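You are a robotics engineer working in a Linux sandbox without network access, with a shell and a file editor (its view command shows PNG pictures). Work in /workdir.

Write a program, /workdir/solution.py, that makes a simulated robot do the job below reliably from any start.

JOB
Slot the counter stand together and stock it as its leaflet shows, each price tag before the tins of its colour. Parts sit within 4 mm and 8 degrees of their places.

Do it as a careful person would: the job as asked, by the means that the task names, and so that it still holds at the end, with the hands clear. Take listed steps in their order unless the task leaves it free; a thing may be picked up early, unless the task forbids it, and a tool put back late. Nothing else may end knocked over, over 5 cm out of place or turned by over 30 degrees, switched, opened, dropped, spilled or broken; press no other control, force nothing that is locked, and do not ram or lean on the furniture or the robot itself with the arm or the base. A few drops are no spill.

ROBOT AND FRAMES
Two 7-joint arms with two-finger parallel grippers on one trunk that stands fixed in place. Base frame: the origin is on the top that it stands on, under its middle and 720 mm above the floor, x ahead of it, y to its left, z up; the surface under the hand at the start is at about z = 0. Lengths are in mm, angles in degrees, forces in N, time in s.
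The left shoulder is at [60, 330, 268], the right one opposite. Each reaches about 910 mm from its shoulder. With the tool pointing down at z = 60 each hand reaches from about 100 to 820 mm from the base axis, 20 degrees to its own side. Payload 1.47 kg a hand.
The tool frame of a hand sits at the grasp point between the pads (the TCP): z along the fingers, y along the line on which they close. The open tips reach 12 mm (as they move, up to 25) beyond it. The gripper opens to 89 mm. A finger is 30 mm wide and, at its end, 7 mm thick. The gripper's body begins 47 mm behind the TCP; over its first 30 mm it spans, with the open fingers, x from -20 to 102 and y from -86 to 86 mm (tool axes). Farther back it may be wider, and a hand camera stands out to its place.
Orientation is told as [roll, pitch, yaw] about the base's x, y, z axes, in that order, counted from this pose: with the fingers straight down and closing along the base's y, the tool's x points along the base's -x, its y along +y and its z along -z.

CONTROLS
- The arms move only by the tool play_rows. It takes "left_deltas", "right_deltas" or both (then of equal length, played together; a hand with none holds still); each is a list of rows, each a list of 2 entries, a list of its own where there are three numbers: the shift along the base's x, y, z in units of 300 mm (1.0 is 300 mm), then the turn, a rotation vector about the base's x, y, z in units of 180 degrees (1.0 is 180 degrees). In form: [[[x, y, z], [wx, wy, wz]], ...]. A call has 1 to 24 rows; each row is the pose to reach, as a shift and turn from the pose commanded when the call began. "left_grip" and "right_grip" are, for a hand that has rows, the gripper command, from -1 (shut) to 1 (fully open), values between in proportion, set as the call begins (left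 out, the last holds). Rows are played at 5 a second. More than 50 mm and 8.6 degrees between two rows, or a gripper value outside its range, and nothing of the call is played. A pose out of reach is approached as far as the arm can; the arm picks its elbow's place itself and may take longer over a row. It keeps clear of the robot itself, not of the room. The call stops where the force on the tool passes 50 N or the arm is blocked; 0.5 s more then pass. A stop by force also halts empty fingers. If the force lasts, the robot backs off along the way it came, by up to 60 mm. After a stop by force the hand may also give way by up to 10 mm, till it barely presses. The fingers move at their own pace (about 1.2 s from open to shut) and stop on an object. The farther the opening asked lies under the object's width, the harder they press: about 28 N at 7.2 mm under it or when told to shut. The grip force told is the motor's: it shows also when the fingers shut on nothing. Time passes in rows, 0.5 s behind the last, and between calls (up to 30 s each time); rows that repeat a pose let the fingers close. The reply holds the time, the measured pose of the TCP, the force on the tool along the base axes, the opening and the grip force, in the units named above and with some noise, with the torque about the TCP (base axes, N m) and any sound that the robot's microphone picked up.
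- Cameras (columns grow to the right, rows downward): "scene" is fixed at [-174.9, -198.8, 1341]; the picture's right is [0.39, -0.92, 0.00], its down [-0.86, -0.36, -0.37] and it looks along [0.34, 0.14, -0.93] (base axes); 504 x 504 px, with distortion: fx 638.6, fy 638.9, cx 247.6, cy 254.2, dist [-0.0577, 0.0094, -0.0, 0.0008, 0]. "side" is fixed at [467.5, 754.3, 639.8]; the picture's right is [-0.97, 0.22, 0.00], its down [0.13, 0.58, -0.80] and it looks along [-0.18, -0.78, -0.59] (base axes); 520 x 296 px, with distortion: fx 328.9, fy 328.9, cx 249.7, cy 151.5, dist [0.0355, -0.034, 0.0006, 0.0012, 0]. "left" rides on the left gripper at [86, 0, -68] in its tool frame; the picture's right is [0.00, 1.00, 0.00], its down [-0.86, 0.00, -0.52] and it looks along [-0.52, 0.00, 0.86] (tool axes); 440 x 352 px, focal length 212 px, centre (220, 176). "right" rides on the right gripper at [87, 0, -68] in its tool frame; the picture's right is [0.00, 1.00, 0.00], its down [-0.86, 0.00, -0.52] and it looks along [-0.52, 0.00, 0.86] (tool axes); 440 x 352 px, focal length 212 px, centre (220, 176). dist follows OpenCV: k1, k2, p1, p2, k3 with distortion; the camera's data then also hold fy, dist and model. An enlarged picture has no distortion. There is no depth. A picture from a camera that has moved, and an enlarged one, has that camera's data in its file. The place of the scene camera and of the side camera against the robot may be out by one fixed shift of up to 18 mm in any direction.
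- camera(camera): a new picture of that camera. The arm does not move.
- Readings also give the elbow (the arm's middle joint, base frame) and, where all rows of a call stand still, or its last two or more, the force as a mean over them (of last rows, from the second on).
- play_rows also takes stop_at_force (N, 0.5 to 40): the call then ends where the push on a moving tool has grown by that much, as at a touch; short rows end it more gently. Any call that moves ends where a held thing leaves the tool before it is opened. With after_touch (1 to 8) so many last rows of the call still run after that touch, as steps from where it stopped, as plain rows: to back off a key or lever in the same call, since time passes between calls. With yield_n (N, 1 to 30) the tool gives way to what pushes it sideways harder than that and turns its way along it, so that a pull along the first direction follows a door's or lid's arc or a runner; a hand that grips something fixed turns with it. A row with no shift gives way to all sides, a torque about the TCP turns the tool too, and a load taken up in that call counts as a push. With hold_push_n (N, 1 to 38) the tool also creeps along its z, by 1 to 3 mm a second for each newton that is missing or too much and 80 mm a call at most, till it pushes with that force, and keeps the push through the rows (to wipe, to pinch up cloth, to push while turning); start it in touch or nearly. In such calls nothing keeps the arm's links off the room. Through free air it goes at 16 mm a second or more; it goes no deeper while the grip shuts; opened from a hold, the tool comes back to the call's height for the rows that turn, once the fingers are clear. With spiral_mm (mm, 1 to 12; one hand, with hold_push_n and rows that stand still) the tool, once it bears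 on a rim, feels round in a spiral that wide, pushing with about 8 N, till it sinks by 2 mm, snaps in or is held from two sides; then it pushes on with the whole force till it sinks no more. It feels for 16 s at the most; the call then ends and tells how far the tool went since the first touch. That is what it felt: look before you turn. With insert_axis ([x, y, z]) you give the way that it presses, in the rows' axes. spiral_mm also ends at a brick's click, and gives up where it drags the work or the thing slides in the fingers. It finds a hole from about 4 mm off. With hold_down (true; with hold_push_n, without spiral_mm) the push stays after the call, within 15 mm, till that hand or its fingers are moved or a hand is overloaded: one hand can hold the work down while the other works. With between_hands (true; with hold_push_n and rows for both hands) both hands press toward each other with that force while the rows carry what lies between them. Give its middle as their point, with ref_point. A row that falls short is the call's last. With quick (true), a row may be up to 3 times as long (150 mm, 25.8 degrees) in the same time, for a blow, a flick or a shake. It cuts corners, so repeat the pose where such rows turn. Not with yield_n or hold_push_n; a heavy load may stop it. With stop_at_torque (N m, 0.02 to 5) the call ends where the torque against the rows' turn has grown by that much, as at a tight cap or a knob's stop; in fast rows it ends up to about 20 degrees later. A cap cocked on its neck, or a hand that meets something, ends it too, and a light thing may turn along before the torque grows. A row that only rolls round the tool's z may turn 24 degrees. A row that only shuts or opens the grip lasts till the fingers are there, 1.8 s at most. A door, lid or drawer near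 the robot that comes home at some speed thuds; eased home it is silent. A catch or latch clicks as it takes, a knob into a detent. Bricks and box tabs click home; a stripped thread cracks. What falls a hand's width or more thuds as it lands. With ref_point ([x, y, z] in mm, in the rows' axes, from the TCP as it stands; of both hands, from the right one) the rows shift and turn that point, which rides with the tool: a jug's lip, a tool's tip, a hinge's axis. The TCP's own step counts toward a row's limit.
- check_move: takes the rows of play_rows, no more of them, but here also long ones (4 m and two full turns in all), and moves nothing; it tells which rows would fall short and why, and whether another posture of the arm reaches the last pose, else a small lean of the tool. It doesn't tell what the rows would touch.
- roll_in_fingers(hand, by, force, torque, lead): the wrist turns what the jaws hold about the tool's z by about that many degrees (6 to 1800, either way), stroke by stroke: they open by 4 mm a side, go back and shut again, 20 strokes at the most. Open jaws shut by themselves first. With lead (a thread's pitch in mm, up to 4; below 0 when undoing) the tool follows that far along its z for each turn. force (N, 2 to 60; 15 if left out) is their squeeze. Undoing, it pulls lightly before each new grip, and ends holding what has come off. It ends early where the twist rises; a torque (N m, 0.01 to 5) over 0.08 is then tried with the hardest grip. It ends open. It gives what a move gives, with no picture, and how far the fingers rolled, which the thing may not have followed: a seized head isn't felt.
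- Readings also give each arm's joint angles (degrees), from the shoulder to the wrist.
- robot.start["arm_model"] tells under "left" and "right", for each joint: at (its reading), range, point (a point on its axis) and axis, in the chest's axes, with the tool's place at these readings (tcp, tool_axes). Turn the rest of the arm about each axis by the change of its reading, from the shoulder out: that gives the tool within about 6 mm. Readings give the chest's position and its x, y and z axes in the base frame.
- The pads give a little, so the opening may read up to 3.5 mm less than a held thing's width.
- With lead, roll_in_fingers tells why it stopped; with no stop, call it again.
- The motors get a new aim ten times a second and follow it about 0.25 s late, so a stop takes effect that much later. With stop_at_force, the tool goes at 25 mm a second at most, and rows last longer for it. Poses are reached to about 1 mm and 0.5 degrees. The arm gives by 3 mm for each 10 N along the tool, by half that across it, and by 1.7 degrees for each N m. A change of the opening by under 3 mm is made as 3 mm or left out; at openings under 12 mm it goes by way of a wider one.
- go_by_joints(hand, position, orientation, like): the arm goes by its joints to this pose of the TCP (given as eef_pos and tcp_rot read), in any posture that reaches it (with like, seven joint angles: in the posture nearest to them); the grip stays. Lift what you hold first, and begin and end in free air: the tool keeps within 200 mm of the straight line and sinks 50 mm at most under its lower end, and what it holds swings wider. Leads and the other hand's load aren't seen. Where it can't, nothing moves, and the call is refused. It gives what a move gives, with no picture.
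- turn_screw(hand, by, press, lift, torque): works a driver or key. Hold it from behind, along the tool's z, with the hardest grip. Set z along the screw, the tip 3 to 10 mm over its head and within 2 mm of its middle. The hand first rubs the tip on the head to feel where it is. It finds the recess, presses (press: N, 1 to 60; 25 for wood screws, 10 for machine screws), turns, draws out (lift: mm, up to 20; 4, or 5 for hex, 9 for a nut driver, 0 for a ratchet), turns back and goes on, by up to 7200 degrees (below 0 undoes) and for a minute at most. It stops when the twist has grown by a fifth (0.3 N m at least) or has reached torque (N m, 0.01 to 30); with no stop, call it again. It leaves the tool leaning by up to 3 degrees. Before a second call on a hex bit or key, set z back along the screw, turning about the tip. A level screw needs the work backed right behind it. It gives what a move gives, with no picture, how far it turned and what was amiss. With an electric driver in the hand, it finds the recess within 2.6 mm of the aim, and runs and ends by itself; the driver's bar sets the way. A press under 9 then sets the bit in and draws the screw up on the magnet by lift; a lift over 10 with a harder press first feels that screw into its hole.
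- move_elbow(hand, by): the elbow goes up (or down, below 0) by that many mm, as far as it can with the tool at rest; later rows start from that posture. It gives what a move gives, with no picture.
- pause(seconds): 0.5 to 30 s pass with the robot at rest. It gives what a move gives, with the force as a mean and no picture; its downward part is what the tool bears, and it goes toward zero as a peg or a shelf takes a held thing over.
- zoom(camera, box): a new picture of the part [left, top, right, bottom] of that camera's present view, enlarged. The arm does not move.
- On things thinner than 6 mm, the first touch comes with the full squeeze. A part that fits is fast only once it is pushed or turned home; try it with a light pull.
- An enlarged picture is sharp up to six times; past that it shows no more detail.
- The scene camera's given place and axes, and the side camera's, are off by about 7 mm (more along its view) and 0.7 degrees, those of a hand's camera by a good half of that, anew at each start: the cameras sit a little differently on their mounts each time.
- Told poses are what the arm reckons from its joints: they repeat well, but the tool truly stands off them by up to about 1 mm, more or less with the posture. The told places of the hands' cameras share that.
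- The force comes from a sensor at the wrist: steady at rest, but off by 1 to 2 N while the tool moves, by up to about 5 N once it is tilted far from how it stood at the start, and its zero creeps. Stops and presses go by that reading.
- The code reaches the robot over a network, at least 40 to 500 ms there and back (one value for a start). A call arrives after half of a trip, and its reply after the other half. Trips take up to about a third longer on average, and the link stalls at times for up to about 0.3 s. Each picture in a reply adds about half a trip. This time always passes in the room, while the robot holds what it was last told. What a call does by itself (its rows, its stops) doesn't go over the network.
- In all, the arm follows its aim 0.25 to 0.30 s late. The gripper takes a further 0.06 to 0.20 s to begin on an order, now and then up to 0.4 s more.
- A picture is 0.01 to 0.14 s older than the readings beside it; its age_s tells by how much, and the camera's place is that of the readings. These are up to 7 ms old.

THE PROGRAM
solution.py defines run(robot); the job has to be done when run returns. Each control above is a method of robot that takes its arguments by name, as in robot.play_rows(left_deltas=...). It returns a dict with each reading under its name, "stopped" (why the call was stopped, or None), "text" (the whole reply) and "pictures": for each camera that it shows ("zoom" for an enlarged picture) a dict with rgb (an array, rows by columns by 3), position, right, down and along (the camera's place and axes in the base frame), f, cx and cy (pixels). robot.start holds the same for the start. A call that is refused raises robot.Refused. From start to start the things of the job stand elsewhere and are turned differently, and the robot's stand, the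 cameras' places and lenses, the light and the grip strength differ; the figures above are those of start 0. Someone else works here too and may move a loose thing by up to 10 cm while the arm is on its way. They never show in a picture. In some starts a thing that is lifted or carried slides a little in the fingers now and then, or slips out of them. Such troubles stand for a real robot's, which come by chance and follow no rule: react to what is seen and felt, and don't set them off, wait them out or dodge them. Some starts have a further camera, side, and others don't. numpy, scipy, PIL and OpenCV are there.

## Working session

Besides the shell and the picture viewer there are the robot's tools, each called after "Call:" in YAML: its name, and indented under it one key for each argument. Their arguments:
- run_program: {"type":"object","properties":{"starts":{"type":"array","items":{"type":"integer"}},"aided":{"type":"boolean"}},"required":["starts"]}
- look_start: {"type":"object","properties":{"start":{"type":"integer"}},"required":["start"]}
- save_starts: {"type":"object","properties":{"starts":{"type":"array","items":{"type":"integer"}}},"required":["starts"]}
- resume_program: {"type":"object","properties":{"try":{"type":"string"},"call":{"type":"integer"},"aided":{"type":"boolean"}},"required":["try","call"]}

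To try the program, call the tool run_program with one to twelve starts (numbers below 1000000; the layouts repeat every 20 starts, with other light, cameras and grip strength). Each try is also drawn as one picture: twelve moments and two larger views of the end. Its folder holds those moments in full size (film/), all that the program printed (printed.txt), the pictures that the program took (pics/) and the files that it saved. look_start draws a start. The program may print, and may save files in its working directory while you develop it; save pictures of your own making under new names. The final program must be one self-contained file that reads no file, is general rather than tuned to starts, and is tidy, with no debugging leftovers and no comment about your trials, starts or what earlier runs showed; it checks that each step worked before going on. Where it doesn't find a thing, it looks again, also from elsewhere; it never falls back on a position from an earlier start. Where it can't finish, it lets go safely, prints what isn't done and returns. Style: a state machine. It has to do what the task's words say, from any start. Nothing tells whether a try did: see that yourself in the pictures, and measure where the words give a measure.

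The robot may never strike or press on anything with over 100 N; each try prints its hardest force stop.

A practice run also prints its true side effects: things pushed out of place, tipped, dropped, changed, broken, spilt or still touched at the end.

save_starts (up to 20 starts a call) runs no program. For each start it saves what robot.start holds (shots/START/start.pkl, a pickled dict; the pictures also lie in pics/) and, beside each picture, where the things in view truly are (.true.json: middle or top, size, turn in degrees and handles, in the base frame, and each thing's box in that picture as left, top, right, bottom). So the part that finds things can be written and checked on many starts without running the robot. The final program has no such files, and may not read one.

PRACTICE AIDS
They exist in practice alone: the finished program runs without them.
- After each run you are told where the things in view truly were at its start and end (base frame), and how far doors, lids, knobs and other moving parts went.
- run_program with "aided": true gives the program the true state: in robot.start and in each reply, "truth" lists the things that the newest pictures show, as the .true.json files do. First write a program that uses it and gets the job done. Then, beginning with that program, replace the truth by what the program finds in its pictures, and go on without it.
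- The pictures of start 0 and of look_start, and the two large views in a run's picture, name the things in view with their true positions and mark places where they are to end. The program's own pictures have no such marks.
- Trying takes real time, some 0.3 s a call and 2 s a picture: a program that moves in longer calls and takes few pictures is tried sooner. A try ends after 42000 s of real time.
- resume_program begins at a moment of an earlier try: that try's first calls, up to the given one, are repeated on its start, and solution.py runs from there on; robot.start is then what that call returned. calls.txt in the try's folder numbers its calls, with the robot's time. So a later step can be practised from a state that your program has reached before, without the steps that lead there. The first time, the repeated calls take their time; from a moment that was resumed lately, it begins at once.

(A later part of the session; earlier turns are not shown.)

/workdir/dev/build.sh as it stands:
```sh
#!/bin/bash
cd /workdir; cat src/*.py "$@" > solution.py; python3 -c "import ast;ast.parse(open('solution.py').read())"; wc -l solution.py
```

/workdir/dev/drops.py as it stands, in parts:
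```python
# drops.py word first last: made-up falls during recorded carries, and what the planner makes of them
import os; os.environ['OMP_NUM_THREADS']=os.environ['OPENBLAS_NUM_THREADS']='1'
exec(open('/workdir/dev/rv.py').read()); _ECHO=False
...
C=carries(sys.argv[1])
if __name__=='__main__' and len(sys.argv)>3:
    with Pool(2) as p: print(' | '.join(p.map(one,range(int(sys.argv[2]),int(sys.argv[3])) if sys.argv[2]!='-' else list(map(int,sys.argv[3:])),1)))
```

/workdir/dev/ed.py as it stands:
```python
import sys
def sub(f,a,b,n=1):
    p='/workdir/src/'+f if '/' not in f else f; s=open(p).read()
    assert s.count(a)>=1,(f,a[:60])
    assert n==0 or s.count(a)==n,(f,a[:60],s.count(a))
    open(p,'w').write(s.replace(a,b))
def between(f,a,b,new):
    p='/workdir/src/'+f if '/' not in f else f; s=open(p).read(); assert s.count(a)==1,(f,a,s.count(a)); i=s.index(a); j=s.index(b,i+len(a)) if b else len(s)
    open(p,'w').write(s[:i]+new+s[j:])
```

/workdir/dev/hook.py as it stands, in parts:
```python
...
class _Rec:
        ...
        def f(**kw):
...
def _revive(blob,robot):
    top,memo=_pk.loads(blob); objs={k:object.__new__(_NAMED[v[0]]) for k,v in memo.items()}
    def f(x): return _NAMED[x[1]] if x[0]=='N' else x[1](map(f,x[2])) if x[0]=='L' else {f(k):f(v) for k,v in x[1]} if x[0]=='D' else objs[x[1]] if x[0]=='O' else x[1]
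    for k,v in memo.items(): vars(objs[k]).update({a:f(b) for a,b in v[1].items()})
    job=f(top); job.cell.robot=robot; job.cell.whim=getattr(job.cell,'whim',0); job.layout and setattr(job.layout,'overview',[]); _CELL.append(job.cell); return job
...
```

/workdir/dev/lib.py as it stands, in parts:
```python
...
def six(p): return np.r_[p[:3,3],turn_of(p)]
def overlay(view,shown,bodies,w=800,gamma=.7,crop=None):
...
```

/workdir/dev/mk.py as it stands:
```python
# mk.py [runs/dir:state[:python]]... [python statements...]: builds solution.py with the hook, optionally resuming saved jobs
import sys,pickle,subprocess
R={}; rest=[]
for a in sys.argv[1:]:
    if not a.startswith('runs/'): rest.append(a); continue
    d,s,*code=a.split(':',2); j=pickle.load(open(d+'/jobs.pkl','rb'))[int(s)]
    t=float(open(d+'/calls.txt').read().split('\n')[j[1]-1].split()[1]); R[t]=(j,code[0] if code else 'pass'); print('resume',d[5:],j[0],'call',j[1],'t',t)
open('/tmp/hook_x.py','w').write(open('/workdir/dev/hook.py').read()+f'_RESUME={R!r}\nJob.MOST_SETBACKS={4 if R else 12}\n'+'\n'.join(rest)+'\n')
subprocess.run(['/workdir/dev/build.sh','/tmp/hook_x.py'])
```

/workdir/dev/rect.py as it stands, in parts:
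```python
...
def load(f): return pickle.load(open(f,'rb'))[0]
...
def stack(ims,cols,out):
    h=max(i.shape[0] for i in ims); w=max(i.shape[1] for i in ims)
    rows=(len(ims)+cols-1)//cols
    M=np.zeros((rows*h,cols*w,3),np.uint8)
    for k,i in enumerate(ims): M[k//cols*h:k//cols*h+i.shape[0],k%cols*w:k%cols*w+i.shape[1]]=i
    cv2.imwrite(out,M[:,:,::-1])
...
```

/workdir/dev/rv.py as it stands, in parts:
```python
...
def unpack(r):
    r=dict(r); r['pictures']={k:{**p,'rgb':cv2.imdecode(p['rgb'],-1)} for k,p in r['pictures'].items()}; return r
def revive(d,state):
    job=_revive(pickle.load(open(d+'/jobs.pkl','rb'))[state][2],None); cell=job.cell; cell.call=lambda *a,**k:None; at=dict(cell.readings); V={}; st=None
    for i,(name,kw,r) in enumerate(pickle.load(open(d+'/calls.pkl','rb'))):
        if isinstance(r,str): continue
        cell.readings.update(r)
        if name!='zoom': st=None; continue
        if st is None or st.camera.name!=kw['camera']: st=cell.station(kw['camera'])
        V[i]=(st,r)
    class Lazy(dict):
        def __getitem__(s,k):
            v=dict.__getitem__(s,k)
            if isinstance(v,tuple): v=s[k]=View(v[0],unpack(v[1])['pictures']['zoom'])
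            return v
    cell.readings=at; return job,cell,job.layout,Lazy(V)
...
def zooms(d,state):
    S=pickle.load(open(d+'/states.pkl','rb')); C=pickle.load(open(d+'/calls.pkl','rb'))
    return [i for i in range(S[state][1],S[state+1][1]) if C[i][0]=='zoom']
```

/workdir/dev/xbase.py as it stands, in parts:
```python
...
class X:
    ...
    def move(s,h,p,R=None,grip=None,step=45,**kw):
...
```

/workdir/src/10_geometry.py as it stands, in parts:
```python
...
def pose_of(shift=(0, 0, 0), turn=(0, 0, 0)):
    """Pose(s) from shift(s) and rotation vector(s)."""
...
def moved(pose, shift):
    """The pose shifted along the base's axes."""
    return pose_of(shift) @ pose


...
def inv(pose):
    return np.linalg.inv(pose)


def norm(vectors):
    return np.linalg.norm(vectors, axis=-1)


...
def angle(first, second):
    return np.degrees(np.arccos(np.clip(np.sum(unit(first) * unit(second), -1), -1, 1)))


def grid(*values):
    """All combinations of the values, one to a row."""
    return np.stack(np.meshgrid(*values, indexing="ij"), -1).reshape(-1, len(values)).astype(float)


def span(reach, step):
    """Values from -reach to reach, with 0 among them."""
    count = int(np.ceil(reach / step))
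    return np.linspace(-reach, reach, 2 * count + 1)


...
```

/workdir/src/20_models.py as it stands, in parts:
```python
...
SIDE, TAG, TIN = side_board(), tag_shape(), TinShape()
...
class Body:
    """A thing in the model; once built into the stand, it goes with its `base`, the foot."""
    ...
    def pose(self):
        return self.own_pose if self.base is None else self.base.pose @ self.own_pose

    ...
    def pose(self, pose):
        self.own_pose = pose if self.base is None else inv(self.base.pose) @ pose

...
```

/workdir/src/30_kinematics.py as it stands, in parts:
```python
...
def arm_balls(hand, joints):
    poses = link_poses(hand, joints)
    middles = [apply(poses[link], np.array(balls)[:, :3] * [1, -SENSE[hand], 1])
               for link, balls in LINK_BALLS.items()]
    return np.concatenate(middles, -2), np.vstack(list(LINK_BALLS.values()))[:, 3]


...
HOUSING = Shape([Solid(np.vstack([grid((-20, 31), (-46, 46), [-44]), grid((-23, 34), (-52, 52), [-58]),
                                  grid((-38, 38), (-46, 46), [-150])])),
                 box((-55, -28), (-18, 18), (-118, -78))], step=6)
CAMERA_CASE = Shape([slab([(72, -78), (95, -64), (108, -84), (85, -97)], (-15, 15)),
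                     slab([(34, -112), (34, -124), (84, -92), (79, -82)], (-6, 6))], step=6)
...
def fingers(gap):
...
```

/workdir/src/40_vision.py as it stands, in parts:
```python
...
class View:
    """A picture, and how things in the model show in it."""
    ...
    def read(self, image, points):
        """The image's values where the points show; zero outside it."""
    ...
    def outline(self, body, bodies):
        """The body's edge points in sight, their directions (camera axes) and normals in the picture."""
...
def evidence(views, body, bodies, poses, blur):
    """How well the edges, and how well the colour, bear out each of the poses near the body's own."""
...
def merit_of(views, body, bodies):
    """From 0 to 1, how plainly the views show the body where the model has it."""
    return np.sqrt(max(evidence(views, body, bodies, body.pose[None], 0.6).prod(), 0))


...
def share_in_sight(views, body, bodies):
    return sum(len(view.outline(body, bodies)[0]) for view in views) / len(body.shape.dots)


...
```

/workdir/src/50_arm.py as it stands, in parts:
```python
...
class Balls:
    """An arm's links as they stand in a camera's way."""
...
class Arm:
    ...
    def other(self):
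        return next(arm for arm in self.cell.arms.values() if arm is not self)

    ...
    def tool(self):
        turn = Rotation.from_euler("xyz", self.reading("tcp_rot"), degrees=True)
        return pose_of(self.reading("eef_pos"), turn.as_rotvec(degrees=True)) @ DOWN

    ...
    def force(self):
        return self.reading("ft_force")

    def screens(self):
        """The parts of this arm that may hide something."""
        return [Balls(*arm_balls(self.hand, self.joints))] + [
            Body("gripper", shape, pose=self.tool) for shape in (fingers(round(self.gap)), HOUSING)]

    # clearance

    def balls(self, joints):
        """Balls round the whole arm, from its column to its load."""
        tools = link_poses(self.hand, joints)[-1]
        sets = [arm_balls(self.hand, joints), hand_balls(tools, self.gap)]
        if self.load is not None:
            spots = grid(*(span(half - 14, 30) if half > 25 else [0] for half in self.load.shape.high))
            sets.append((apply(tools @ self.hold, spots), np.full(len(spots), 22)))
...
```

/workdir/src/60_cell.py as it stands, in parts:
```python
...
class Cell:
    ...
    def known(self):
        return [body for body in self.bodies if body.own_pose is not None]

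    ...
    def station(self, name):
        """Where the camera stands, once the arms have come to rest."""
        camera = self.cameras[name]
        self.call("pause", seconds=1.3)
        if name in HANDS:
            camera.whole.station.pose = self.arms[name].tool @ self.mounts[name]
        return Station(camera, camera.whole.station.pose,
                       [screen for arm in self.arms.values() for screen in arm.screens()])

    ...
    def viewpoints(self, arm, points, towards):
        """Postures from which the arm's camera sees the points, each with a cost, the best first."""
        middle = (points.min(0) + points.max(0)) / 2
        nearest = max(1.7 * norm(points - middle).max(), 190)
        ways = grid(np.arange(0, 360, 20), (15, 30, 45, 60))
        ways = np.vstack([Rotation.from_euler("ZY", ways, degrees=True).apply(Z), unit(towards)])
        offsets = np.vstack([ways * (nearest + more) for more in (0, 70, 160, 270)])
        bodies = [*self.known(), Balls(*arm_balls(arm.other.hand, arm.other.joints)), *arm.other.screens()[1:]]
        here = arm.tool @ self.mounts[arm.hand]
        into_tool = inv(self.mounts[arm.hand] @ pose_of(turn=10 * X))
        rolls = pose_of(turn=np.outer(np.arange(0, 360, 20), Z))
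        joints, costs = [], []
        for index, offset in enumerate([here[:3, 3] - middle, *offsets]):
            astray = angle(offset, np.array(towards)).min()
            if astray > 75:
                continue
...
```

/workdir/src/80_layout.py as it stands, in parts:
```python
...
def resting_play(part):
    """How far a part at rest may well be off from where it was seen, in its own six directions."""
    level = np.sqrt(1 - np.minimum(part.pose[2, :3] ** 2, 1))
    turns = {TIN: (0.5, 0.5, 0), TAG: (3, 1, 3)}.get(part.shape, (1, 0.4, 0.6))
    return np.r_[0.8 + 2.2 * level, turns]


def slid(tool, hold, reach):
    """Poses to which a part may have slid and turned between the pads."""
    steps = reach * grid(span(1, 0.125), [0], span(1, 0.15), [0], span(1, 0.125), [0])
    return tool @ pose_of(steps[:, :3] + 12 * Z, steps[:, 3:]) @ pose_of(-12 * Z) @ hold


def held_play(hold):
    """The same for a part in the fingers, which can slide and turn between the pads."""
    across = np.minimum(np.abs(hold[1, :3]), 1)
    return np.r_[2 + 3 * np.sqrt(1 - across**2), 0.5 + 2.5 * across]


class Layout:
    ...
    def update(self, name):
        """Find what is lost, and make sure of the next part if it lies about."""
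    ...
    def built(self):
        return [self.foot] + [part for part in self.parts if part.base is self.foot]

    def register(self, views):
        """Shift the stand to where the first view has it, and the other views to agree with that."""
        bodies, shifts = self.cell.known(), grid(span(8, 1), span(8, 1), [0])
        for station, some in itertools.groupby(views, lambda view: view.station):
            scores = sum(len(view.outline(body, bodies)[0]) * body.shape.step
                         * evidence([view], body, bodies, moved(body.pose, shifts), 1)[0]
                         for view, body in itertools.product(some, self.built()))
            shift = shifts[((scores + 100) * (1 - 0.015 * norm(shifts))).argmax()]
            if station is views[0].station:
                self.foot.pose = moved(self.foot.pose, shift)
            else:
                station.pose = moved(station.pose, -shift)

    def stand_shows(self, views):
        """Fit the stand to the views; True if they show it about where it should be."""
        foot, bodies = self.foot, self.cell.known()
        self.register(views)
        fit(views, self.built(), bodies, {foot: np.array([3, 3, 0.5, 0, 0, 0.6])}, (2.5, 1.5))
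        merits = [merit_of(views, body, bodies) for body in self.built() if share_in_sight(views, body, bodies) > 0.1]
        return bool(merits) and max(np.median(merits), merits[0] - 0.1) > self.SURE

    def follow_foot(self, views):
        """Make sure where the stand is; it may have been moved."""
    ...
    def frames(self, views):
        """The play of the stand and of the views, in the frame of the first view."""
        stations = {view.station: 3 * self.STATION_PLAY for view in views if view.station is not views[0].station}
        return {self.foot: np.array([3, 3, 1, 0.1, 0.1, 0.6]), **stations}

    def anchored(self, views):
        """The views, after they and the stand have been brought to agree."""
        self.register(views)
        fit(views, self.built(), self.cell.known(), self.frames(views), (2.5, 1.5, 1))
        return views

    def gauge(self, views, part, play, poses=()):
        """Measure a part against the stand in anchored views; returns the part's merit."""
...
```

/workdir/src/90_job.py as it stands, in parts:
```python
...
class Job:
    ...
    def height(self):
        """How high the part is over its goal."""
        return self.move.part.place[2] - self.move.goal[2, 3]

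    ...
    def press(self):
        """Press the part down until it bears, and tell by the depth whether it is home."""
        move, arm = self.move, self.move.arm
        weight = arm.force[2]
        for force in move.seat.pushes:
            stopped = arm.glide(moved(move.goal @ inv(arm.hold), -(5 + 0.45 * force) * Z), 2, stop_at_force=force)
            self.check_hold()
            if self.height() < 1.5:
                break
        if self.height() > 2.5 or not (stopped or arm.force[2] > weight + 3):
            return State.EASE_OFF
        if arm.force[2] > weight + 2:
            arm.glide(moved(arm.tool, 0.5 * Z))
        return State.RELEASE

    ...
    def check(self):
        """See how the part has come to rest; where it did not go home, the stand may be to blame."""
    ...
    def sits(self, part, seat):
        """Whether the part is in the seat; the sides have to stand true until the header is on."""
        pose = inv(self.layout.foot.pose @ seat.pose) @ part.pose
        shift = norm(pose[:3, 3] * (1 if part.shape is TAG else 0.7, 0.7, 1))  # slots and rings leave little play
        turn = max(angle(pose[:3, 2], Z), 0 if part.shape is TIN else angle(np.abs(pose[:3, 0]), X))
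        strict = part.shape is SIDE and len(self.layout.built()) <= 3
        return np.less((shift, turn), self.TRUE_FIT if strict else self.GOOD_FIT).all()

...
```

```bash
cd /workdir && cat > /tmp/a.py <<'E'
exec(open('/workdir/dev/rv.py').read()); _ECHO=False
d='runs/050_start116'; C=pickle.load(open(d+'/calls.pkl','rb')); ims=[]
for s in (100,108):
    job,cell,lay,V=revive(d,s); z=zooms(d,s)[s==100:]
    for i in range(z[-1]): 
        if not isinstance(C[i][2],str): cell.readings.update({k:v for k,v in C[i][2].items() if k!='pictures'})
    m=job.move; f0=lay.foot.pose; st=[V[i].station.pose for i in z]
    if m.arm.load: m.part.pose=m.arm.tool@m.arm.hold
    vs=lay.anchored([V[i] for i in z]); print(six(f0),six(lay.foot.pose),[six(v.station.pose)[:3]-p[:3,3] for v,p in zip(vs,st)])
    if not m.arm.load: m.part.pose=lay.foot.pose@m.seat.pose
    ims+=[overlay(v,[m.part,*lay.built()],cell.known(),420) for v in vs]
    print([round(share_in_sight([v],m.part,cell.known()),2) for v in vs],merit_of(vs,m.part,cell.known()),lay.gauge(vs,m.part,resting_play(m.part)),six(inv(lay.foot.pose@m.seat.pose)@m.part.pose))
stack(ims,3,'/workdir/my/m.png')
E
python3 /tmp/a.py
```

```text
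[358.23  46.95   0.44   0.01   0.15 104.12] [356.08  49.7   -0.12  -0.07   0.3  104.1 ] [array([0., 0., 0.]), array([ 0.19, -0.63,  1.27]), array([ 0.14, -0.32,  1.06])]
[0.0, 0.39, 0.39] 0.5560792448822235 0.6922855280067131 [-2.59  0.53 17.74 -0.87  0.25  0.1 ]
[356.38  49.62   0.2   -0.09   0.15 104.12] [356.22  49.75  -0.18  -0.07   0.13 104.1 ] [array([0., 0., 0.]), array([-0.29,  3.31, -0.6 ])]
[0.12, 0.27] 0.5291833088858301 0.5513984183228834 [ 0.36  0.54  0.07  0.1   0.08 -0.01]
```

View /workdir/my/m.png

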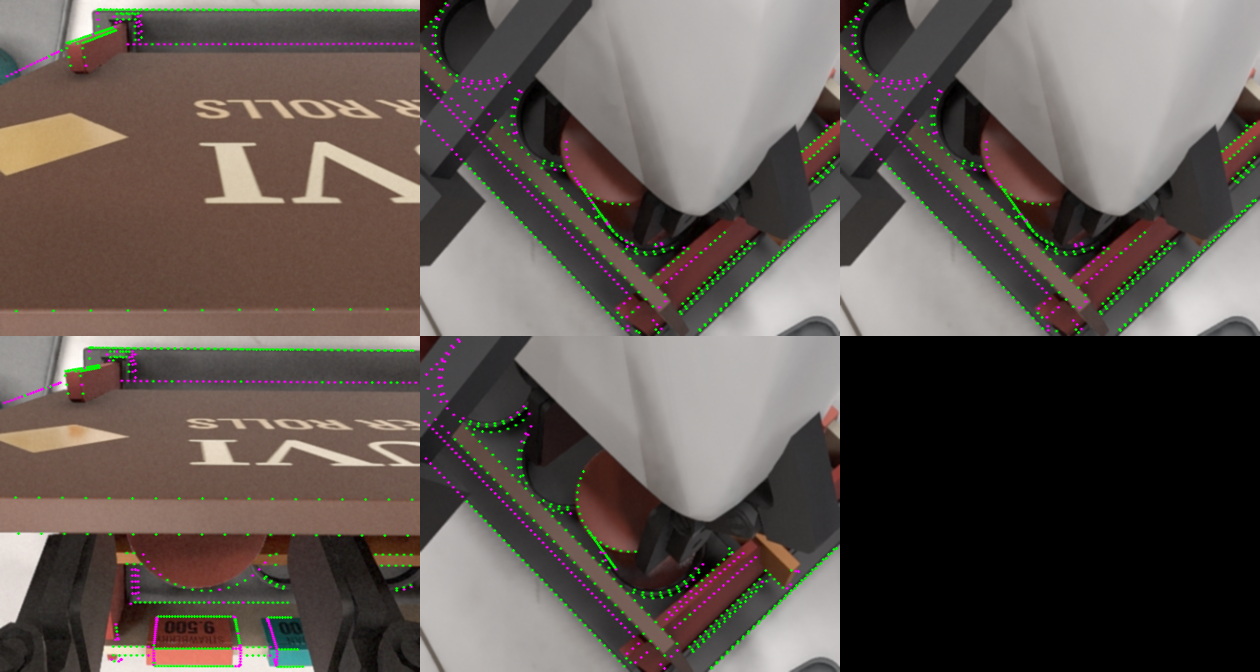

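```bash
cd /workdir && cat > /tmp/a.py <<'E'
exec(open('/workdir/dev/rv.py').read()); _ECHO=False
d='runs/050_start116'
for s in (100,108,114):
    job,cell,lay,V=revive(d,s); z=zooms(d,s); bodies=cell.known()
    lay.foot.pose=pose_of((357,47.3,0),104.1*Z)
    if s==100: print([(b.name[:3],six(b.own_pose)[:3].round(1).tolist()) for b in lay.built()[1:]])
    for i in z:
      for ax in (0,1):
        sh=np.outer(span(6,1),lay.foot.pose[:3,ax]); v=V[i]
        sc=sum(len(v.outline(b,bodies)[0])*b.shape.step*evidence([v],b,bodies,moved(b.pose,sh),1)[0] for b in lay.built())
        print(s,i,v.camera.name[0],ax,sc.round().astype(int))
E
python3 /tmp/a.py
```

```text
[('hea', [-0.8, 67.8, 137.5]), ('sid', [104.8, -0.0, 68.9]), ('sid', [-105.5, -0.2, 69.1]), ('mid', [0.2, 0.0, 73.7]), ('fro', [0.3, -66.1, 48.0]), ('str', [-61.9, -66.1, 59.4]), ('pan', [0.5, -66.0, 59.6]), ('van', [62.1, -65.9, 59.5])]
100 557 l 0 [1296 1367 1405 1452 1479 1501 1507 1458 1414 1358 1324 1309 1288]
100 557 l 1 [ 458  642  776  876  968 1304 1507 1410 1240  872  857  747  670]
100 561 l 0 [247 264 281 302 324 343 356 355 358 357 331 306 287]
100 561 l 1 [107 163 205 232 251 291 356 258 102  66  48  39  29]
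100 569 r 0 [252 286 333 342 398 494 495 487 430 371 288 231 214]
100 569 r 1 [390 471 431 374 372 450 495 388 334 310 302 336 286]
100 572 r 0 [252 289 336 341 403 499 498 493 435 376 294 235 216]
100 572 r 1 [393 478 441 379 377 454 498 394 339 314 302 337 290]
108 590 l 0 [493 528 569 611 666 701 676 642 631 623 597 568 551]
108 590 l 1 [ 88 173 244 224 279 444 676 523 249 158 118 164 113]
108 592 r 0 [281 305 331 348 445 536 530 510 457 400 336 281 267]
108 592 r 1 [357 455 424 355 378 465 530 427 375 349 330 367 318]
114 613 l 0 [178 195 214 229 251 264 268 268 270 268 245 221 208]
114 613 l 1 [ 67 104 121 134 156 217 268 200 109  66  41  27  20]
114 619 r 0 [298 341 407 486 574 642 701 736 713 609 487 412 376]
114 619 r 1 [511 615 643 634 651 677 701 616 569 557 527 511 445]
114 621 r 0 [291 334 402 480 566 636 696 730 707 603 481 407 373]
114 621 r 1 [507 611 644 632 647 672 696 616 566 556 528 513 446]
```

```bash
cd /workdir && cat > dev/ab.py <<'E'
# ab.py tag [step]: all recorded aim and check measurements again; stores the errors under that tag
import os; os.environ['OMP_NUM_THREADS']=os.environ['OPENBLAS_NUM_THREADS']='1'
exec(open('/workdir/dev/rv.py').read()); _ECHO=False; climb=_climb
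cv2.setNumThreads(1)
from multiprocessing import Pool
def one(d):
    J=pickle.load(open(d+'/jobs.pkl','rb')); C=pickle.load(open(d+'/calls.pkl','rb')); S=pickle.load(open(d+'/states.pkl','rb')); out={}
    for s,j in enumerate(J):
        if j[0] not in('check','aim') or j[0]=='aim' and J[s-1][0]!='carry': continue
        job=_revive(j[2],None); cell,lay,m=job.cell,job.layout,job.move
        if not m.seat: continue
        cell.call=lambda *a,**k:None; G=[]; st=None
        for name,kw,r in C[S[s][1]:S[s+1][1]]:
            if isinstance(r,str): continue
            cell.readings.update(r)
            if name!='zoom': st=None; continue
            if st is None: st=cell.station(kw['camera']); G.append([])
            G[-1].append(View(st,unpack(r)['pictures']['zoom'])); at=dict(cell.readings)
        cell.readings=at
        try:
            if j[0]=='aim':
                if len(G)<3: continue
                lay.follow_foot(G.pop(0)); m.part.pose=p0=m.arm.tool@m.arm.hold
                r=lay.gauge(lay.anchored(sum(G,[])),m.part,held_play(m.arm.hold),slid(m.arm.tool,m.arm.hold,16))
            else:
                job.watch=lambda:lay.anchored(sum(G,[])); m.arm.rise=lambda:None; job.check(); p0=lay.foot.pose@m.seat.pose
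                if m.part.pose[:3,0]@p0[:3,0]<0: m.part.pose=m.part.pose@pose_of(turn=180*Z)
                r=merit_of(sum(G,[]),m.part,cell.known())
            e=inv(p0)@m.part.pose
            out[d[-12:],s,j[0],m.part.name]=np.r_[r,e[:3,3],angle(e[:3,2],Z),lay.foot.place]
        except Exception as x: print(d,s,repr(x))
    return out
def report(tag):
    R=pickle.load(open(f'/tmp/ab_{tag}.pkl','rb'))
    for kind in('aim','check'):
        for w in('board','tag','tin'):
            A=np.array([v for k,v in R.items() if k[2]==kind and w in k[3]]); f=lambda a:np.percentile(a,(50,90,100)).round(1)
            print(tag,kind,w,len(A),'merit',A[:,0].mean().round(3),A[:,0].min().round(2),'xy',f(norm(A[:,1:3])),'z',f(abs(A[:,3])),'tilt',f(A[:,4]))
    F=[]
    for run in {k[0] for k in R}:
        A=np.array([v[5:7] for k,v in R.items() if k[0]==run]); F+=list(norm(np.diff(A,axis=0)))
    print(tag,'foot steps',np.percentile(F,(50,90,97)).round(2))
if __name__=='__main__' and len(sys.argv)>1:
    D=[d for d in sorted(glob.glob('/workdir/runs/*')) if d.split('/')[-1][:3] in ('039','040','049','050') and d[-2:] not in('89','92')]; R={}
    with Pool(2,maxtasksperchild=1) as p:
        for o in p.map(one,D,1): R.update(o)
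    pickle.dump(R,open(f'/tmp/ab_{sys.argv[1]}.pkl','wb')); report(sys.argv[1])
E
grep -n "climb" dev/hook.py | head -4; time python3 dev/ab.py A
```

```text
67:_climb=climb
68:def climb(views,body,bodies,*a):
70:    p=body.pose; m=_climb(views,body,bodies,*a); who=sys._getframe(1).f_code.co_name
/workdir/runs/039_start88 11 AttributeError("'NoneType' object has no attribute 'calls'")
/workdir/runs/039_start88 44 AttributeError("'NoneType' object has no attribute 'calls'")
/workdir/runs/039_start88 53 AttributeError("'NoneType' object has no attribute 'calls'")
/workdir/runs/039_start88 67 AttributeError("'NoneType' object has no attribute 'calls'")
/workdir/runs/039_start88 78 AttributeError("'NoneType' object has no attribute 'calls'")
/workdir/runs/039_start88 94 AttributeError("'NoneType' object has no attribute 'calls'")
/workdir/runs/039_start88 103 AttributeError("'NoneType' object has no attribute 'calls'")
/workdir/runs/039_start88 112 AttributeError("'NoneType' object has no attribute 'calls'")
/workdir/runs/039_start88 121 AttributeError("'NoneType' object has no attribute 'calls'")
/workdir/runs/039_start88 130 AttributeError("'NoneType' object has no attribute 'calls'")
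/workdir/runs/039_start88 139 AttributeError("'NoneType' object has no attribute 'calls'")
/workdir/runs/039_start88 148 AttributeError("'NoneType' object has no attribute 'calls'")
/workdir/runs/039_start88 157 AttributeError("'NoneType' object has no attribute 'calls'")
/workdir/runs/039_start88 166 AttributeError("'NoneType' object has no attribute 'calls'")
/workdir/runs/039_start90 11 AttributeError("'NoneType' object has no attribute 'calls'")
/workdir/runs/039_start90 27 AttributeError("'NoneType' object has no attribute 'calls'")
/workdir/runs/039_start90 36 AttributeError("'NoneType' object has no attribute 'calls'")
/workdir/runs/039_start90 45 AttributeError("'NoneType' object has no attribute 'calls'")
/workdir/runs/039_start90 54 AttributeError("'NoneType' object has no attribute 'calls'")
/workdir/runs/039_start90 77 AttributeError("'NoneType' object has no attribute 'calls'")
/workdir/runs/039_start90 109 AttributeError("'NoneType' object has no attribute 'calls'")
/workdir/runs/039_start90 132 AttributeError("'NoneType' object has no attribute 'calls'")
/workdir/runs/039_start90 141 AttributeError("'NoneType' object has no attribute 'calls'")
/workdir/runs/039_start90 150 AttributeError("'NoneType' object has no attribute 'calls'")
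/workdir/runs/039_start90 159 AttributeError("'NoneType' object has no attribute 'calls'")
/workdir/runs/039_start90 168 AttributeError("'NoneType' object has no attribute 'calls'")
/workdir/runs/039_start90 177 AttributeError("'NoneType' object has no attribute 'calls'")
/workdir/runs/039_start90 186 AttributeError("'NoneType' object has no attribute 'calls'")
/workdir/runs/040_start93 11 AttributeError("'NoneType' object has no attribute 'calls'")
/workdir/runs/040_start93 27 AttributeError("'NoneType' object has no attribute 'calls'")
/workdir/runs/040_start93 36 AttributeError("'NoneType' object has no attribute 'calls'")
/workdir/runs/040_start93 48 AttributeError("'NoneType' object has no attribute 'calls'")
/workdir/runs/040_start93 57 AttributeError("'NoneType' object has no attribute 'calls'")
/workdir/runs/040_start93 73 AttributeError("'NoneType' object has no attribute 'calls'")
/workdir/runs/040_start93 89 AttributeError("'NoneType' object has no attribute 'calls'")
/workdir/runs/040_start93 98 AttributeError("'NoneType' object has no attribute 'calls'")
/workdir/runs/040_start93 115 AttributeError("'NoneType' object has no attribute 'calls'")
/workdir/runs/040_start93 124 AttributeError("'NoneType' object has no attribute 'calls'")
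/workdir/runs/040_start93 133 AttributeError("'NoneType' object has no attribute 'calls'")
/workdir/runs/040_start93 142 AttributeError("'NoneType' object has no attribute 'calls'")
/workdir/runs/040_start93 151 AttributeError("'NoneType' object has no attribute 'calls'")
/workdir/runs/040_start93 160 AttributeError("'NoneType' object has no attribute 'calls'")
/workdir/runs/040_start95 11 AttributeError("'NoneType' object has no attribute 'calls'")
/workdir/runs/040_start95 27 AttributeError("'NoneType' object has no attribute 'calls'")
/workdir/runs/040_start95 36 AttributeError("'NoneType' object has no attribute 'calls'")
/workdir/runs/040_start95 45 AttributeError("'NoneType' object has no attribute 'calls'")
/workdir/runs/040_start95 54 AttributeError("'NoneType' object has no attribute 'calls'")
/workdir/runs/040_start95 63 AttributeError("'NoneType' object has no attribute 'calls'")
/workdir/runs/040_start95 72 AttributeError("'NoneType' object has no attribute 'calls'")
/workdir/runs/040_start95 88 AttributeError("'NoneType' object has no attribute 'calls'")
/workdir/runs/040_start95 97 AttributeError("'NoneType' object has no attribute 'calls'")
/workdir/runs/040_start95 106 AttributeError("'NoneType' object has no attribute 'calls'")
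/workdir/runs/040_start95 115 AttributeError("'NoneType' object has no attribute 'calls'")
/workdir/runs/040_start95 124 AttributeError("'NoneType' object has no attribute 'calls'")
/workdir/runs/040_start95 133 AttributeError("'NoneType' object has no attribute 'calls'")
/workdir/runs/040_start95 142 AttributeError("'NoneType' object has no attribute 'calls'")
/workdir/runs/049_start96 11 AttributeError("'NoneType' object has no attribute 'calls'")
/workdir/runs/049_start96 27 AttributeError("'NoneType' object has no attribute 'calls'")
/workdir/runs/049_start96 42 AttributeError("'NoneType' object has no attribute 'calls'")
/workdir/runs/049_start96 53 AttributeError("'NoneType' object has no attribute 'calls'")
/workdir/runs/049_start96 62 AttributeError("'NoneType' object has no attribute 'calls'")
/workdir/runs/049_start97 11 AttributeError("'NoneType' object has no attribute 'calls'")
/workdir/runs/049_start97 27 AttributeError("'NoneType' object has no attribute 'calls'")
/workdir/runs/049_start97 36 AttributeError("'NoneType' object has no attribute 'calls'")
/workdir/runs/049_start97 48 AttributeError("'NoneType' object has no attribute 'calls'")
/workdir/runs/049_start97 57 AttributeError("'NoneType' object has no attribute 'calls'")
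/workdir/runs/049_start97 66 AttributeError("'NoneType' object has no attribute 'calls'")
/workdir/runs/049_start97 75 AttributeError("'NoneType' object has no attribute 'calls'")
/workdir/runs/049_start97 105 AttributeError("'NoneType' object has no attribute 'calls'")
/workdir/runs/049_start97 122 AttributeError("'NoneType' object has no attribute 'calls'")
/workdir/runs/049_start97 131 AttributeError("'NoneType' object has no attribute 'calls'")
/workdir/runs/049_start97 140 AttributeError("'NoneType' object has no attribute 'calls'")
/workdir/runs/049_start97 149 AttributeError("'NoneType' object has no attribute 'calls'")
/workdir/runs/049_start97 158 AttributeError("'NoneType' object has no attribute 'calls'")
/workdir/runs/049_start97 167 AttributeError("'NoneType' object has no attribute 'calls'")
/workdir/runs/049_start98 11 AttributeError("'NoneType' object has no attribute 'calls'")
/workdir/runs/049_start98 27 AttributeError("'NoneType' object has no attribute 'calls'")
/workdir/runs/049_start98 36 AttributeError("'NoneType' object has no attribute 'calls'")
/workdir/runs/049_start98 51 AttributeError("'NoneType' object has no attribute 'calls'")
/workdir/runs/049_start98 60 AttributeError("'NoneType' object has no attribute 'calls'")
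/workdir/runs/049_start98 69 AttributeError("'NoneType' object has no attribute 'calls'")
/workdir/runs/049_start98 85 AttributeError("'NoneType' object has no attribute 'calls'")
/workdir/runs/049_start98 101 AttributeError("'NoneType' object has no attribute 'calls'")
/workdir/runs/049_start98 113 AttributeError("'NoneType' object has no attribute 'calls'")
/workdir/runs/049_start98 139 AttributeError("'NoneType' object has no attribute 'calls'")
/workdir/runs/049_start98 148 AttributeError("'NoneType' object has no attribute 'calls'")
/workdir/runs/049_start98 157 AttributeError("'NoneType' object has no attribute 'calls'")
/workdir/runs/049_start98 166 AttributeError("'NoneType' object has no attribute 'calls'")
/workdir/runs/049_start98 175 AttributeError("'NoneType' object has no attribute 'calls'")
/workdir/runs/050_start112 11 AttributeError("'NoneType' object has no attribute 'calls'")
/workdir/runs/050_start112 27 AttributeError("'NoneType' object has no attribute 'calls'")
/workdir/runs/050_start112 36 AttributeError("'NoneType' object has no attribute 'calls'")
/workdir/runs/050_start112 48 AttributeError("'NoneType' object has no attribute 'calls'")
/workdir/runs/050_start112 57 AttributeError("'NoneType' object has no attribute 'calls'")
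/workdir/runs/050_start112 66 AttributeError("'NoneType' object has no attribute 'calls'")
/workdir/runs/050_start112 82 AttributeError("'NoneType' object has no attribute 'calls'")
/workdir/runs/050_start112 91 AttributeError("'NoneType' object has no attribute 'calls'")
/workdir/runs/050_start112 100 AttributeError("'NoneType' object has no attribute 'calls'")
/workdir/runs/050_start99 11 AttributeError("'NoneType' object has no attribute 'calls'")
/workdir/runs/050_start99 27 AttributeError("'NoneType' object has no attribute 'calls'")
/workdir/runs/050_start99 36 AttributeError("'NoneType' object has no attribute 'calls'")
/workdir/runs/050_start99 45 AttributeError("'NoneType' object has no attribute 'calls'")
/workdir/runs/050_start99 54 AttributeError("'NoneType' object has no attribute 'calls'")
/workdir/runs/050_start99 63 AttributeError("'NoneType' object has no attribute 'calls'")
/workdir/runs/050_start99 72 AttributeError("'NoneType' object has no attribute 'calls'")
/workdir/runs/050_start99 81 AttributeError("'NoneType' object has no attribute 'calls'")
/workdir/runs/050_start99 90 AttributeError("'NoneType' object has no attribute 'calls'")
/workdir/runs/050_start99 99 AttributeError("'NoneType' object has no attribute 'calls'")
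/workdir/runs/050_start99 108 AttributeError("'NoneType' object has no attribute 'calls'")
/workdir/runs/050_start99 117 AttributeError("'NoneType' object has no attribute 'calls'")
/workdir/runs/050_start99 126 AttributeError("'NoneType' object has no attribute 'calls'")
/workdir/runs/050_start99 135 AttributeError("'NoneType' object has no attribute 'calls'")
/workdir/runs/050_start116 11 AttributeError("'NoneType' object has no attribute 'calls'")
/workdir/runs/050_start116 27 AttributeError("'NoneType' object has no attribute 'calls'")
/workdir/runs/050_start116 36 AttributeError("'NoneType' object has no attribute 'calls'")
/workdir/runs/050_start116 45 AttributeError("'NoneType' object has no attribute 'calls'")
/workdir/runs/050_start116 54 AttributeError("'NoneType' object has no attribute 'calls'")
/workdir/runs/050_start116 77 AttributeError("'NoneType' object has no attribute 'calls'")
/workdir/runs/050_start116 86 AttributeError("'NoneType' object has no attribute 'calls'")
/workdir/runs/050_start116 95 AttributeError("'NoneType' object has no attribute 'calls'")
/workdir/runs/050_start116 108 AttributeError("'NoneType' object has no attribute 'calls'")
/workdir/runs/050_start116 122 AttributeError("'NoneType' object has no attribute 'calls'")
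/workdir/runs/050_start116 145 AttributeError("'NoneType' object has no attribute 'calls'")
/workdir/runs/050_start116 154 AttributeError("'NoneType' object has no attribute 'calls'")
/workdir/runs/050_start116 163 AttributeError("'NoneType' object has no attribute 'calls'")
/workdir/runs/050_start116 172 AttributeError("'NoneType' object has no attribute 'calls'")
/workdir/runs/050_start116 181 AttributeError("'NoneType' object has no attribute 'calls'")
/workdir/runs/050_start116 190 AttributeError("'NoneType' object has no attribute 'calls'")
A aim board 50 merit 0.676 0.51 xy [1.  3.3 3.8] z [0.6 2.  5. ] tilt [0.2 0.5 1. ]
A aim tag 27 merit 0.654 0.55 xy [0.6 2.4 3.6] z [0.8 1.9 2.6] tilt [0.3 0.6 0.9]
A aim tin 55 merit 0.55 0.21 xy [ 0.8  1.9 10.6] z [1.2 1.9 3.6] tilt [0.3 1.  6.7]Traceback (most recent call last):
  File "/workdir/dev/ab.py", line 47, in <module>
    pickle.dump(R,open(f'/tmp/ab_{sys.argv[1]}.pkl','wb')); report(sys.argv[1])
                                                            ~~~~~~^^^^^^^^^^^^^
  File "/workdir/dev/ab.py", line 38, in report
    print(tag,kind,w,len(A),'merit',A[:,0].mean().round(3),A[:,0].min().round(2),'xy',f(norm(A[:,1:3])),'z',f(abs(A[:,3])),'tilt',f(A[:,4]))
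                                    ~^^^^^
IndexError: too many indices for array: array is 1-dimensional, but 2 were indexed

real	3m24.038s
user	6m29.346s
sys	0m4.619s
```

```bash
cd /workdir && grep -n "calls" dev/hook.py | cut -c1-140 | head; sed -i 's/job=_revive(j\[2\],None); cell,lay,m/job=_revive(j[2],type("R",(),{"calls":[]})); job.accept=lambda *a:False; cell,lay,m/; s/except Exception as x: print(d,s,repr(x))/except Exception as x: print(d[-3:],s,repr(x)[:60]); break/' dev/ab.py; python3 dev/ab.py A 2>&1 | tail -12
```

```text
22:    def __init__(s,robot): s._r=robot; s.start=robot.start; s.Refused=robot.Refused; s.calls=[('start',{},_pack(robot.start))]
26:            except s.Refused as e: s.calls.append((name,kw,str(e))); note('#',len(s.calls)-1,name,'REFUSED',e); raise
27:            s.calls.append((name,kw,_pack(r)))
29:            if name=='zoom': note('#',len(s.calls)-1,'zoom',kw['camera'],int(r['pictures']['zoom']['f']))
32:                note('#',len(s.calls)-1,name[:4],h[0],'t',r['time_s'],np.array(r[h+'_eef_pos']),np.array(r[h+'_tcp_rot']),'F',np.array(r[
46:    c=_CELL[-1]; _STATES.append((label,len(getattr(c.robot,'calls',[])),{n:(k.pose,k.cast) for n,k in c.cameras.items()},[(b.name,None if
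88:    memo={}; top=_plain(job,memo); _JOBS.append((name,_BASE+len(job.cell.robot.calls)-1,_pk.dumps((top,memo))))
134:        open('log.txt','w').write('\n'.join(_LOG)+'\n'); b=_pk.dumps(rec.calls)
135:        for k in range(0,len(b),35000000): open('calls.pkl'+('.%d'%(k//35000000))*(len(b)>35000000),'wb').write(b[k:k+35000000])
112 11 AttributeError("Can't get local object 'one.<locals>.<lambda
t99 11 AttributeError("Can't get local object 'one.<locals>.<lambda
116 11 AttributeError("Can't get local object 'one.<locals>.<lambda
A aim board 10 merit 0.708 0.66 xy [0.5 0.7 0.9] z [0.3 0.8 1.4] tilt [0.2 0.3 0.3]
Traceback (most recent call last):
  File "/workdir/dev/ab.py", line 47, in <module>
    pickle.dump(R,open(f'/tmp/ab_{sys.argv[1]}.pkl','wb')); report(sys.argv[1])
                                                            ~~~~~~^^^^^^^^^^^^^
  File "/workdir/dev/ab.py", line 38, in report
    print(tag,kind,w,len(A),'merit',A[:,0].mean().round(3),A[:,0].min().round(2),'xy',f(norm(A[:,1:3])),'z',f(abs(A[:,3])),'tilt',f(A[:,4]))
                                    ~^^^^^
IndexError: too many indices for array: array is 1-dimensional, but 2 were indexed
```

```bash
cd /workdir && sed -i "s|^cv2.setNumThreads(1)|cv2.setNumThreads(1); exec(open('/workdir/src/90_job.py').read())|" dev/ab.py; python3 dev/ab.py A 2>&1 | tail -9
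```

```text
A aim board 10 merit 0.708 0.66 xy [0.5 0.7 0.9] z [0.3 0.8 1.4] tilt [0.2 0.3 0.3]
Traceback (most recent call last):
  File "/workdir/dev/ab.py", line 47, in <module>
    pickle.dump(R,open(f'/tmp/ab_{sys.argv[1]}.pkl','wb')); report(sys.argv[1])
                                                            ~~~~~~^^^^^^^^^^^^^
  File "/workdir/dev/ab.py", line 38, in report
    print(tag,kind,w,len(A),'merit',A[:,0].mean().round(3),A[:,0].min().round(2),'xy',f(norm(A[:,1:3])),'z',f(abs(A[:,3])),'tilt',f(A[:,4]))
                                    ~^^^^^
IndexError: too many indices for array: array is 1-dimensional, but 2 were indexed
```

```bash
cd /workdir && python3 dev/ab.py A 2>&1 | head -2; grep -n "def _revive" -A14 dev/hook.py | cut -c1-200; grep -n "_CLS\|_KIND" dev/hook.py | head -3
```

```text
t90 11 AttributeError("Can't get local object 'one.<locals>.<lambda
t88 11 AttributeError("Can't get local object 'one.<locals>.<lambda
89:def _revive(blob,robot):
90-    top,memo=_pk.loads(blob); objs={k:object.__new__(_NAMED[v[0]]) for k,v in memo.items()}
91-    def f(x): return _NAMED[x[1]] if x[0]=='N' else x[1](map(f,x[2])) if x[0]=='L' else {f(k):f(v) for k,v in x[1]} if x[0]=='D' else objs[x[1]] if x[0]=='O' else x[1]
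92-    for k,v in memo.items(): vars(objs[k]).update({a:f(b) for a,b in v[1].items()})
93-    job=f(top); job.cell.robot=robot; job.cell.whim=getattr(job.cell,'whim',0); job.layout and setattr(job.layout,'overview',[]); _CELL.append(job.cell); return job
94-_JOBS=[]; _BASE=0; _RESUME=None; _DROPS={}; _STOP=None; _MORE=1
95-class _Halt(BaseException): pass
96-_carry=Job.carry
97-def _carry2(s):
98-    """_DROPS: name -> list of shares of the way at which the fingers open"""
99-    m=s.move; arm=m.arm
100-    if _DROPS and m.seat:
101-        share=_DROPS.pop(0)
102-        if isinstance(share,tuple):
103-            tools=pose_of(share[:3])@yaws(share[3]+span(180,10)[np.argsort(np.abs(span(180,10)))])@pose_of(turn=share[4:7])@DOWN; J=posture(arm.hand,tools); J=J[~np.isnan(J[:,0])]
```

```bash
cd /workdir && sed -i "s|90_job.py').read())$|90_job.py').read()); _NAMED['Job']=Job|" dev/ab.py; sed -i "s/job.cell.whim=getattr(job.cell,'whim',0);/job.cell.margin=1; job.planner and setattr(job.planner,'askew',False);/" dev/hook.py; python3 dev/ab.py A 2>&1 | tail -9
```

```text
A aim board 50 merit 0.676 0.51 xy [1.  3.3 3.8] z [0.6 2.  5. ] tilt [0.2 0.5 1. ]
A aim tag 27 merit 0.654 0.55 xy [0.6 2.4 3.6] z [0.8 1.9 2.6] tilt [0.3 0.6 0.9]
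A aim tin 55 merit 0.55 0.21 xy [ 0.8  1.9 10.6] z [1.2 1.9 3.6] tilt [0.3 1.  6.7]
A check board 50 merit 0.672 0.51 xy [0.5 1.  2. ] z [0.3 1.  2.3] tilt [0.3 0.9 1.6]
A check tag 27 merit 0.711 0.65 xy [0.6 1.2 1.4] z [0.6 1.  1.2] tilt [0.3 0.8 1.4]
A check tin 51 merit 0.634 0.45 xy [ 0.7  1.6 10.8] z [0.4 0.9 7.9] tilt [0.3 0.6 6. ]
A foot steps [0.43 1.9  2.93]
```

```bash
cd /workdir && cp -r src /tmp/srcA && cat > /tmp/e.py <<'E'
exec(open('/workdir/dev/ed.py').read())
sub('80_layout.py','''{view.station: 3 * self.STATION_PLAY for view in views if view.station is not views[0].station}
        return {self.foot: np.array([3, 3, 1, 0.1, 0.1, 0.6]), **stations}''','''{view.station: self.STATION_PLAY / 2 for view in views if view.station is not views[0].station}
        return {self.foot: np.array([0.25, 0.25, 0.15, 0.03, 0.03, 0.15]), **stations}''')
between('80_layout.py','    def register(self, views):','    def stand_shows(','''    def register(self, views):
        """Shift the stand to where the first view has it, and the other views, which count too, to agree with that."""
        bodies, shifts, scores = self.cell.known(), grid(span(8, 1), span(8, 1), [0]), {}
        for view, body in itertools.product(views, self.built()):
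            length = len(view.outline(body, bodies)[0]) * body.shape.step
            edges = evidence([view], body, bodies, moved(body.pose, shifts), 1)[0]
            scores[view.station] = scores.get(view.station, 100) + length * edges
        first, trust = scores.pop(views[0].station), 1 - 0.3 * np.tanh((norm(shifts[:, None] - shifts) / 4) ** 2)
        joint = first + sum((trust * score).max(-1) for score in scores.values())
        best = (joint * (1 - 0.015 * norm(shifts))).argmax()
        self.foot.pose = moved(self.foot.pose, shifts[best])
        for station, score in scores.items():
            station.pose = moved(station.pose, shifts[best] - shifts[(trust[best] * score).argmax()])

''')
between('50_arm.py','    def screens(self):','    # clearance','''    def screens(self, camera):
        """The parts of this arm that may hide something from that camera."""
        shapes = [fingers(round(self.gap)), HOUSING] + [CAMERA_CASE] * (camera != self.hand)
        return [Balls(*arm_balls(self.hand, self.joints))] + [Body("gripper", shape, pose=self.tool) for shape in shapes]

''')
sub('60_cell.py','for screen in arm.screens()]','for screen in arm.screens(name)]')
sub('60_cell.py','[*self.known(), Balls(*arm_balls(arm.other.hand, arm.other.joints)), *arm.other.screens()[1:]]','self.known() + arm.other.screens(arm.hand)')
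E
python3 /tmp/e.py; python3 dev/ab.py B 2>&1 | tail -9
```

```text
B aim board 50 merit 0.675 0.51 xy [0.9 3.4 4.2] z [0.6 1.8 5.2] tilt [0.2 0.5 1. ]
B aim tag 27 merit 0.656 0.54 xy [0.9 2.2 3.1] z [0.7 1.7 2.7] tilt [0.2 0.5 0.6]
B aim tin 55 merit 0.557 0.23 xy [ 0.6  1.3 16.3] z [1.1 1.8 4.7] tilt [0.3 1.  2.7]
B check board 50 merit 0.67 0.52 xy [0.4 1.  2. ] z [0.3 1.  2.3] tilt [0.3 0.6 1.6]
B check tag 27 merit 0.71 0.64 xy [0.5 1.  1.1] z [0.4 0.9 1.1] tilt [0.4 0.8 1. ]
B check tin 51 merit 0.635 0.46 xy [ 0.7  1.3 10.1] z [0.3 1.1 3.2] tilt [0.2 0.4 7.5]
B foot steps [0.41 1.24 1.98]
```

```bash
cd /workdir && cat > dev/abd.py <<'E'
import pickle,sys,numpy as np
np.set_printoptions(suppress=True,precision=1)
A,B=[pickle.load(open(f'/tmp/ab_{t}.pkl','rb')) for t in sys.argv[1:3]]
for k in B:
    a,b=A.get(k,B[k]),B[k]; lim=3 if k[2]=='aim' else 1.9
    if max(np.abs(a[1:5]).max(),np.abs(b[1:5]).max())>lim or b[0]<0.35: print(k[0][-3:],*k[1:],'%.2f'%a[0],a[1:5],'%.2f'%b[0],b[1:5])
E
python3 dev/abd.py A B | tr -s ' '
```

```text
t88 49 aim header board 0.59 [ 3.3 1.1 -0.5 0.3] 0.55 [ 3.3 1.2 -0.8 0.4]
t88 108 aim vanilla tag 0.58 [ 3.2 -0. 1.1 0.3] 0.58 [ 3.1 -0. 1. 0.3]
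t93 57 check front board 0.71 [-0.2 0.2 2.3 1.1] 0.70 [-0.4 -0.2 2.3 0.6]
t93 115 check strawberry tin 0.66 [ 1.9 -0.5 0.4 0.3] 0.61 [ 1.5 -0.2 -0.2 0.3]
t93 129 aim vanilla tin 0.39 [ 0.5 -0.5 3. 0.2] 0.39 [-0.2 0.1 2.3 0.1]
t93 133 check vanilla tin 0.45 [-0.7 0.5 2.4 0.5] 0.46 [-0.7 0.6 2.1 0.4]
t95 50 aim front board 0.76 [3.6 0.2 0.4 0.4] 0.76 [3.7 0.2 0.4 0.2]
t97 27 check side board 0.68 [ 1. -0.2 2.2 1.4] 0.67 [ 1. -0.2 2.2 1.4]
t97 41 aim middle board 0.61 [ 3.3 -0.5 -0.1 0.1] 0.62 [ 3.4 -0.5 -0.1 0. ]
t97 122 check strawberry tin 0.59 [0.1 0.8 0.7 0.6] 0.58 [0.5 0.3 2. 0.2]
t98 32 aim header board 0.51 [-2.6 0.5 -3.9 0.3] 0.51 [-2.7 0.5 -3.7 0.3]
t98 118 aim pandan tin 0.29 [-0. 1.7 1.1 0.1] 0.31 [0.1 0.1 1.1 0.1]
t98 121 aim pandan tin 0.28 [-0.3 1.7 0.9 0.1] 0.32 [0.2 0.1 1. 0.1]
t98 124 aim pandan tin 0.21 [0.3 1.8 1.8 0. ] 0.23 [0.1 0.4 1.2 0.3]
112 32 aim header board 0.61 [-1. 0.9 -4.4 0.6] 0.63 [-0.9 1. -4.4 0.6]
112 41 aim middle board 0.64 [-0.8 -0.6 -5. 0.2] 0.65 [-0.7 -0.6 -5.2 0.2]
112 53 aim front board 0.70 [ 3.8 -0.1 -2.8 0.3] 0.70 [ 3.5 -0. -2. 0.2]
112 62 aim strawberry tag 0.65 [ 3.6 -0.1 0.5 0.1] 0.65 [ 2. -0.2 0.7 0. ]
116 32 aim header board 0.53 [-3.8 -0.3 0.3 0.3] 0.53 [-3.6 -0.3 0.8 0.3]
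116 100 aim strawberry tin 0.70 [2.9 0.2 3.6 1.1] 0.70 [0.4 0.1 0.5 1.3]
116 108 check strawberry tin 0.62 [ 3.7 -1.4 -7.9 2.2] 0.59 [-0.1 0.2 -3.2 0.3]
116 122 check strawberry tin 0.58 [ -0.7 -10.8 1.4 6. ] 0.53 [-3.6 -9.5 2.1 7.5]
116 127 aim strawberry tin 0.63 [ 1. 10.5 0.6 6.7] 0.64 [ 2.6 16.1 4.7 2.7]
t99 32 aim header board 0.63 [3.3 1.1 4.1 0.5] 0.58 [4. 1.4 3.2 0.5]
```

```bash
cd /workdir && cat > /tmp/e.py <<'E'
exec(open('/workdir/dev/ed.py').read())
sub('90_job.py','''        shift = norm(pose[:3, 3] * (1 if part.shape is TAG else 0.7, 0.7, 1))  # slots and rings leave little play
''','''        # Slots, rings and floors leave little play, so what seems to go against them is partly an error of sight.
        shift = norm(pose[:3, 3] * (1 if part.shape is TAG else 0.7, 0.7, 1 if pose[2, 3] > 0 else 0.5))
''')
sub('90_job.py','''        if self.height() > 2.5 or not''','''        if self.height() > (4 if move.part.shape is TIN else 2.5) or not''')
E
python3 /tmp/e.py; python3 dev/mk.py
```

```text
2777 solution.py
```

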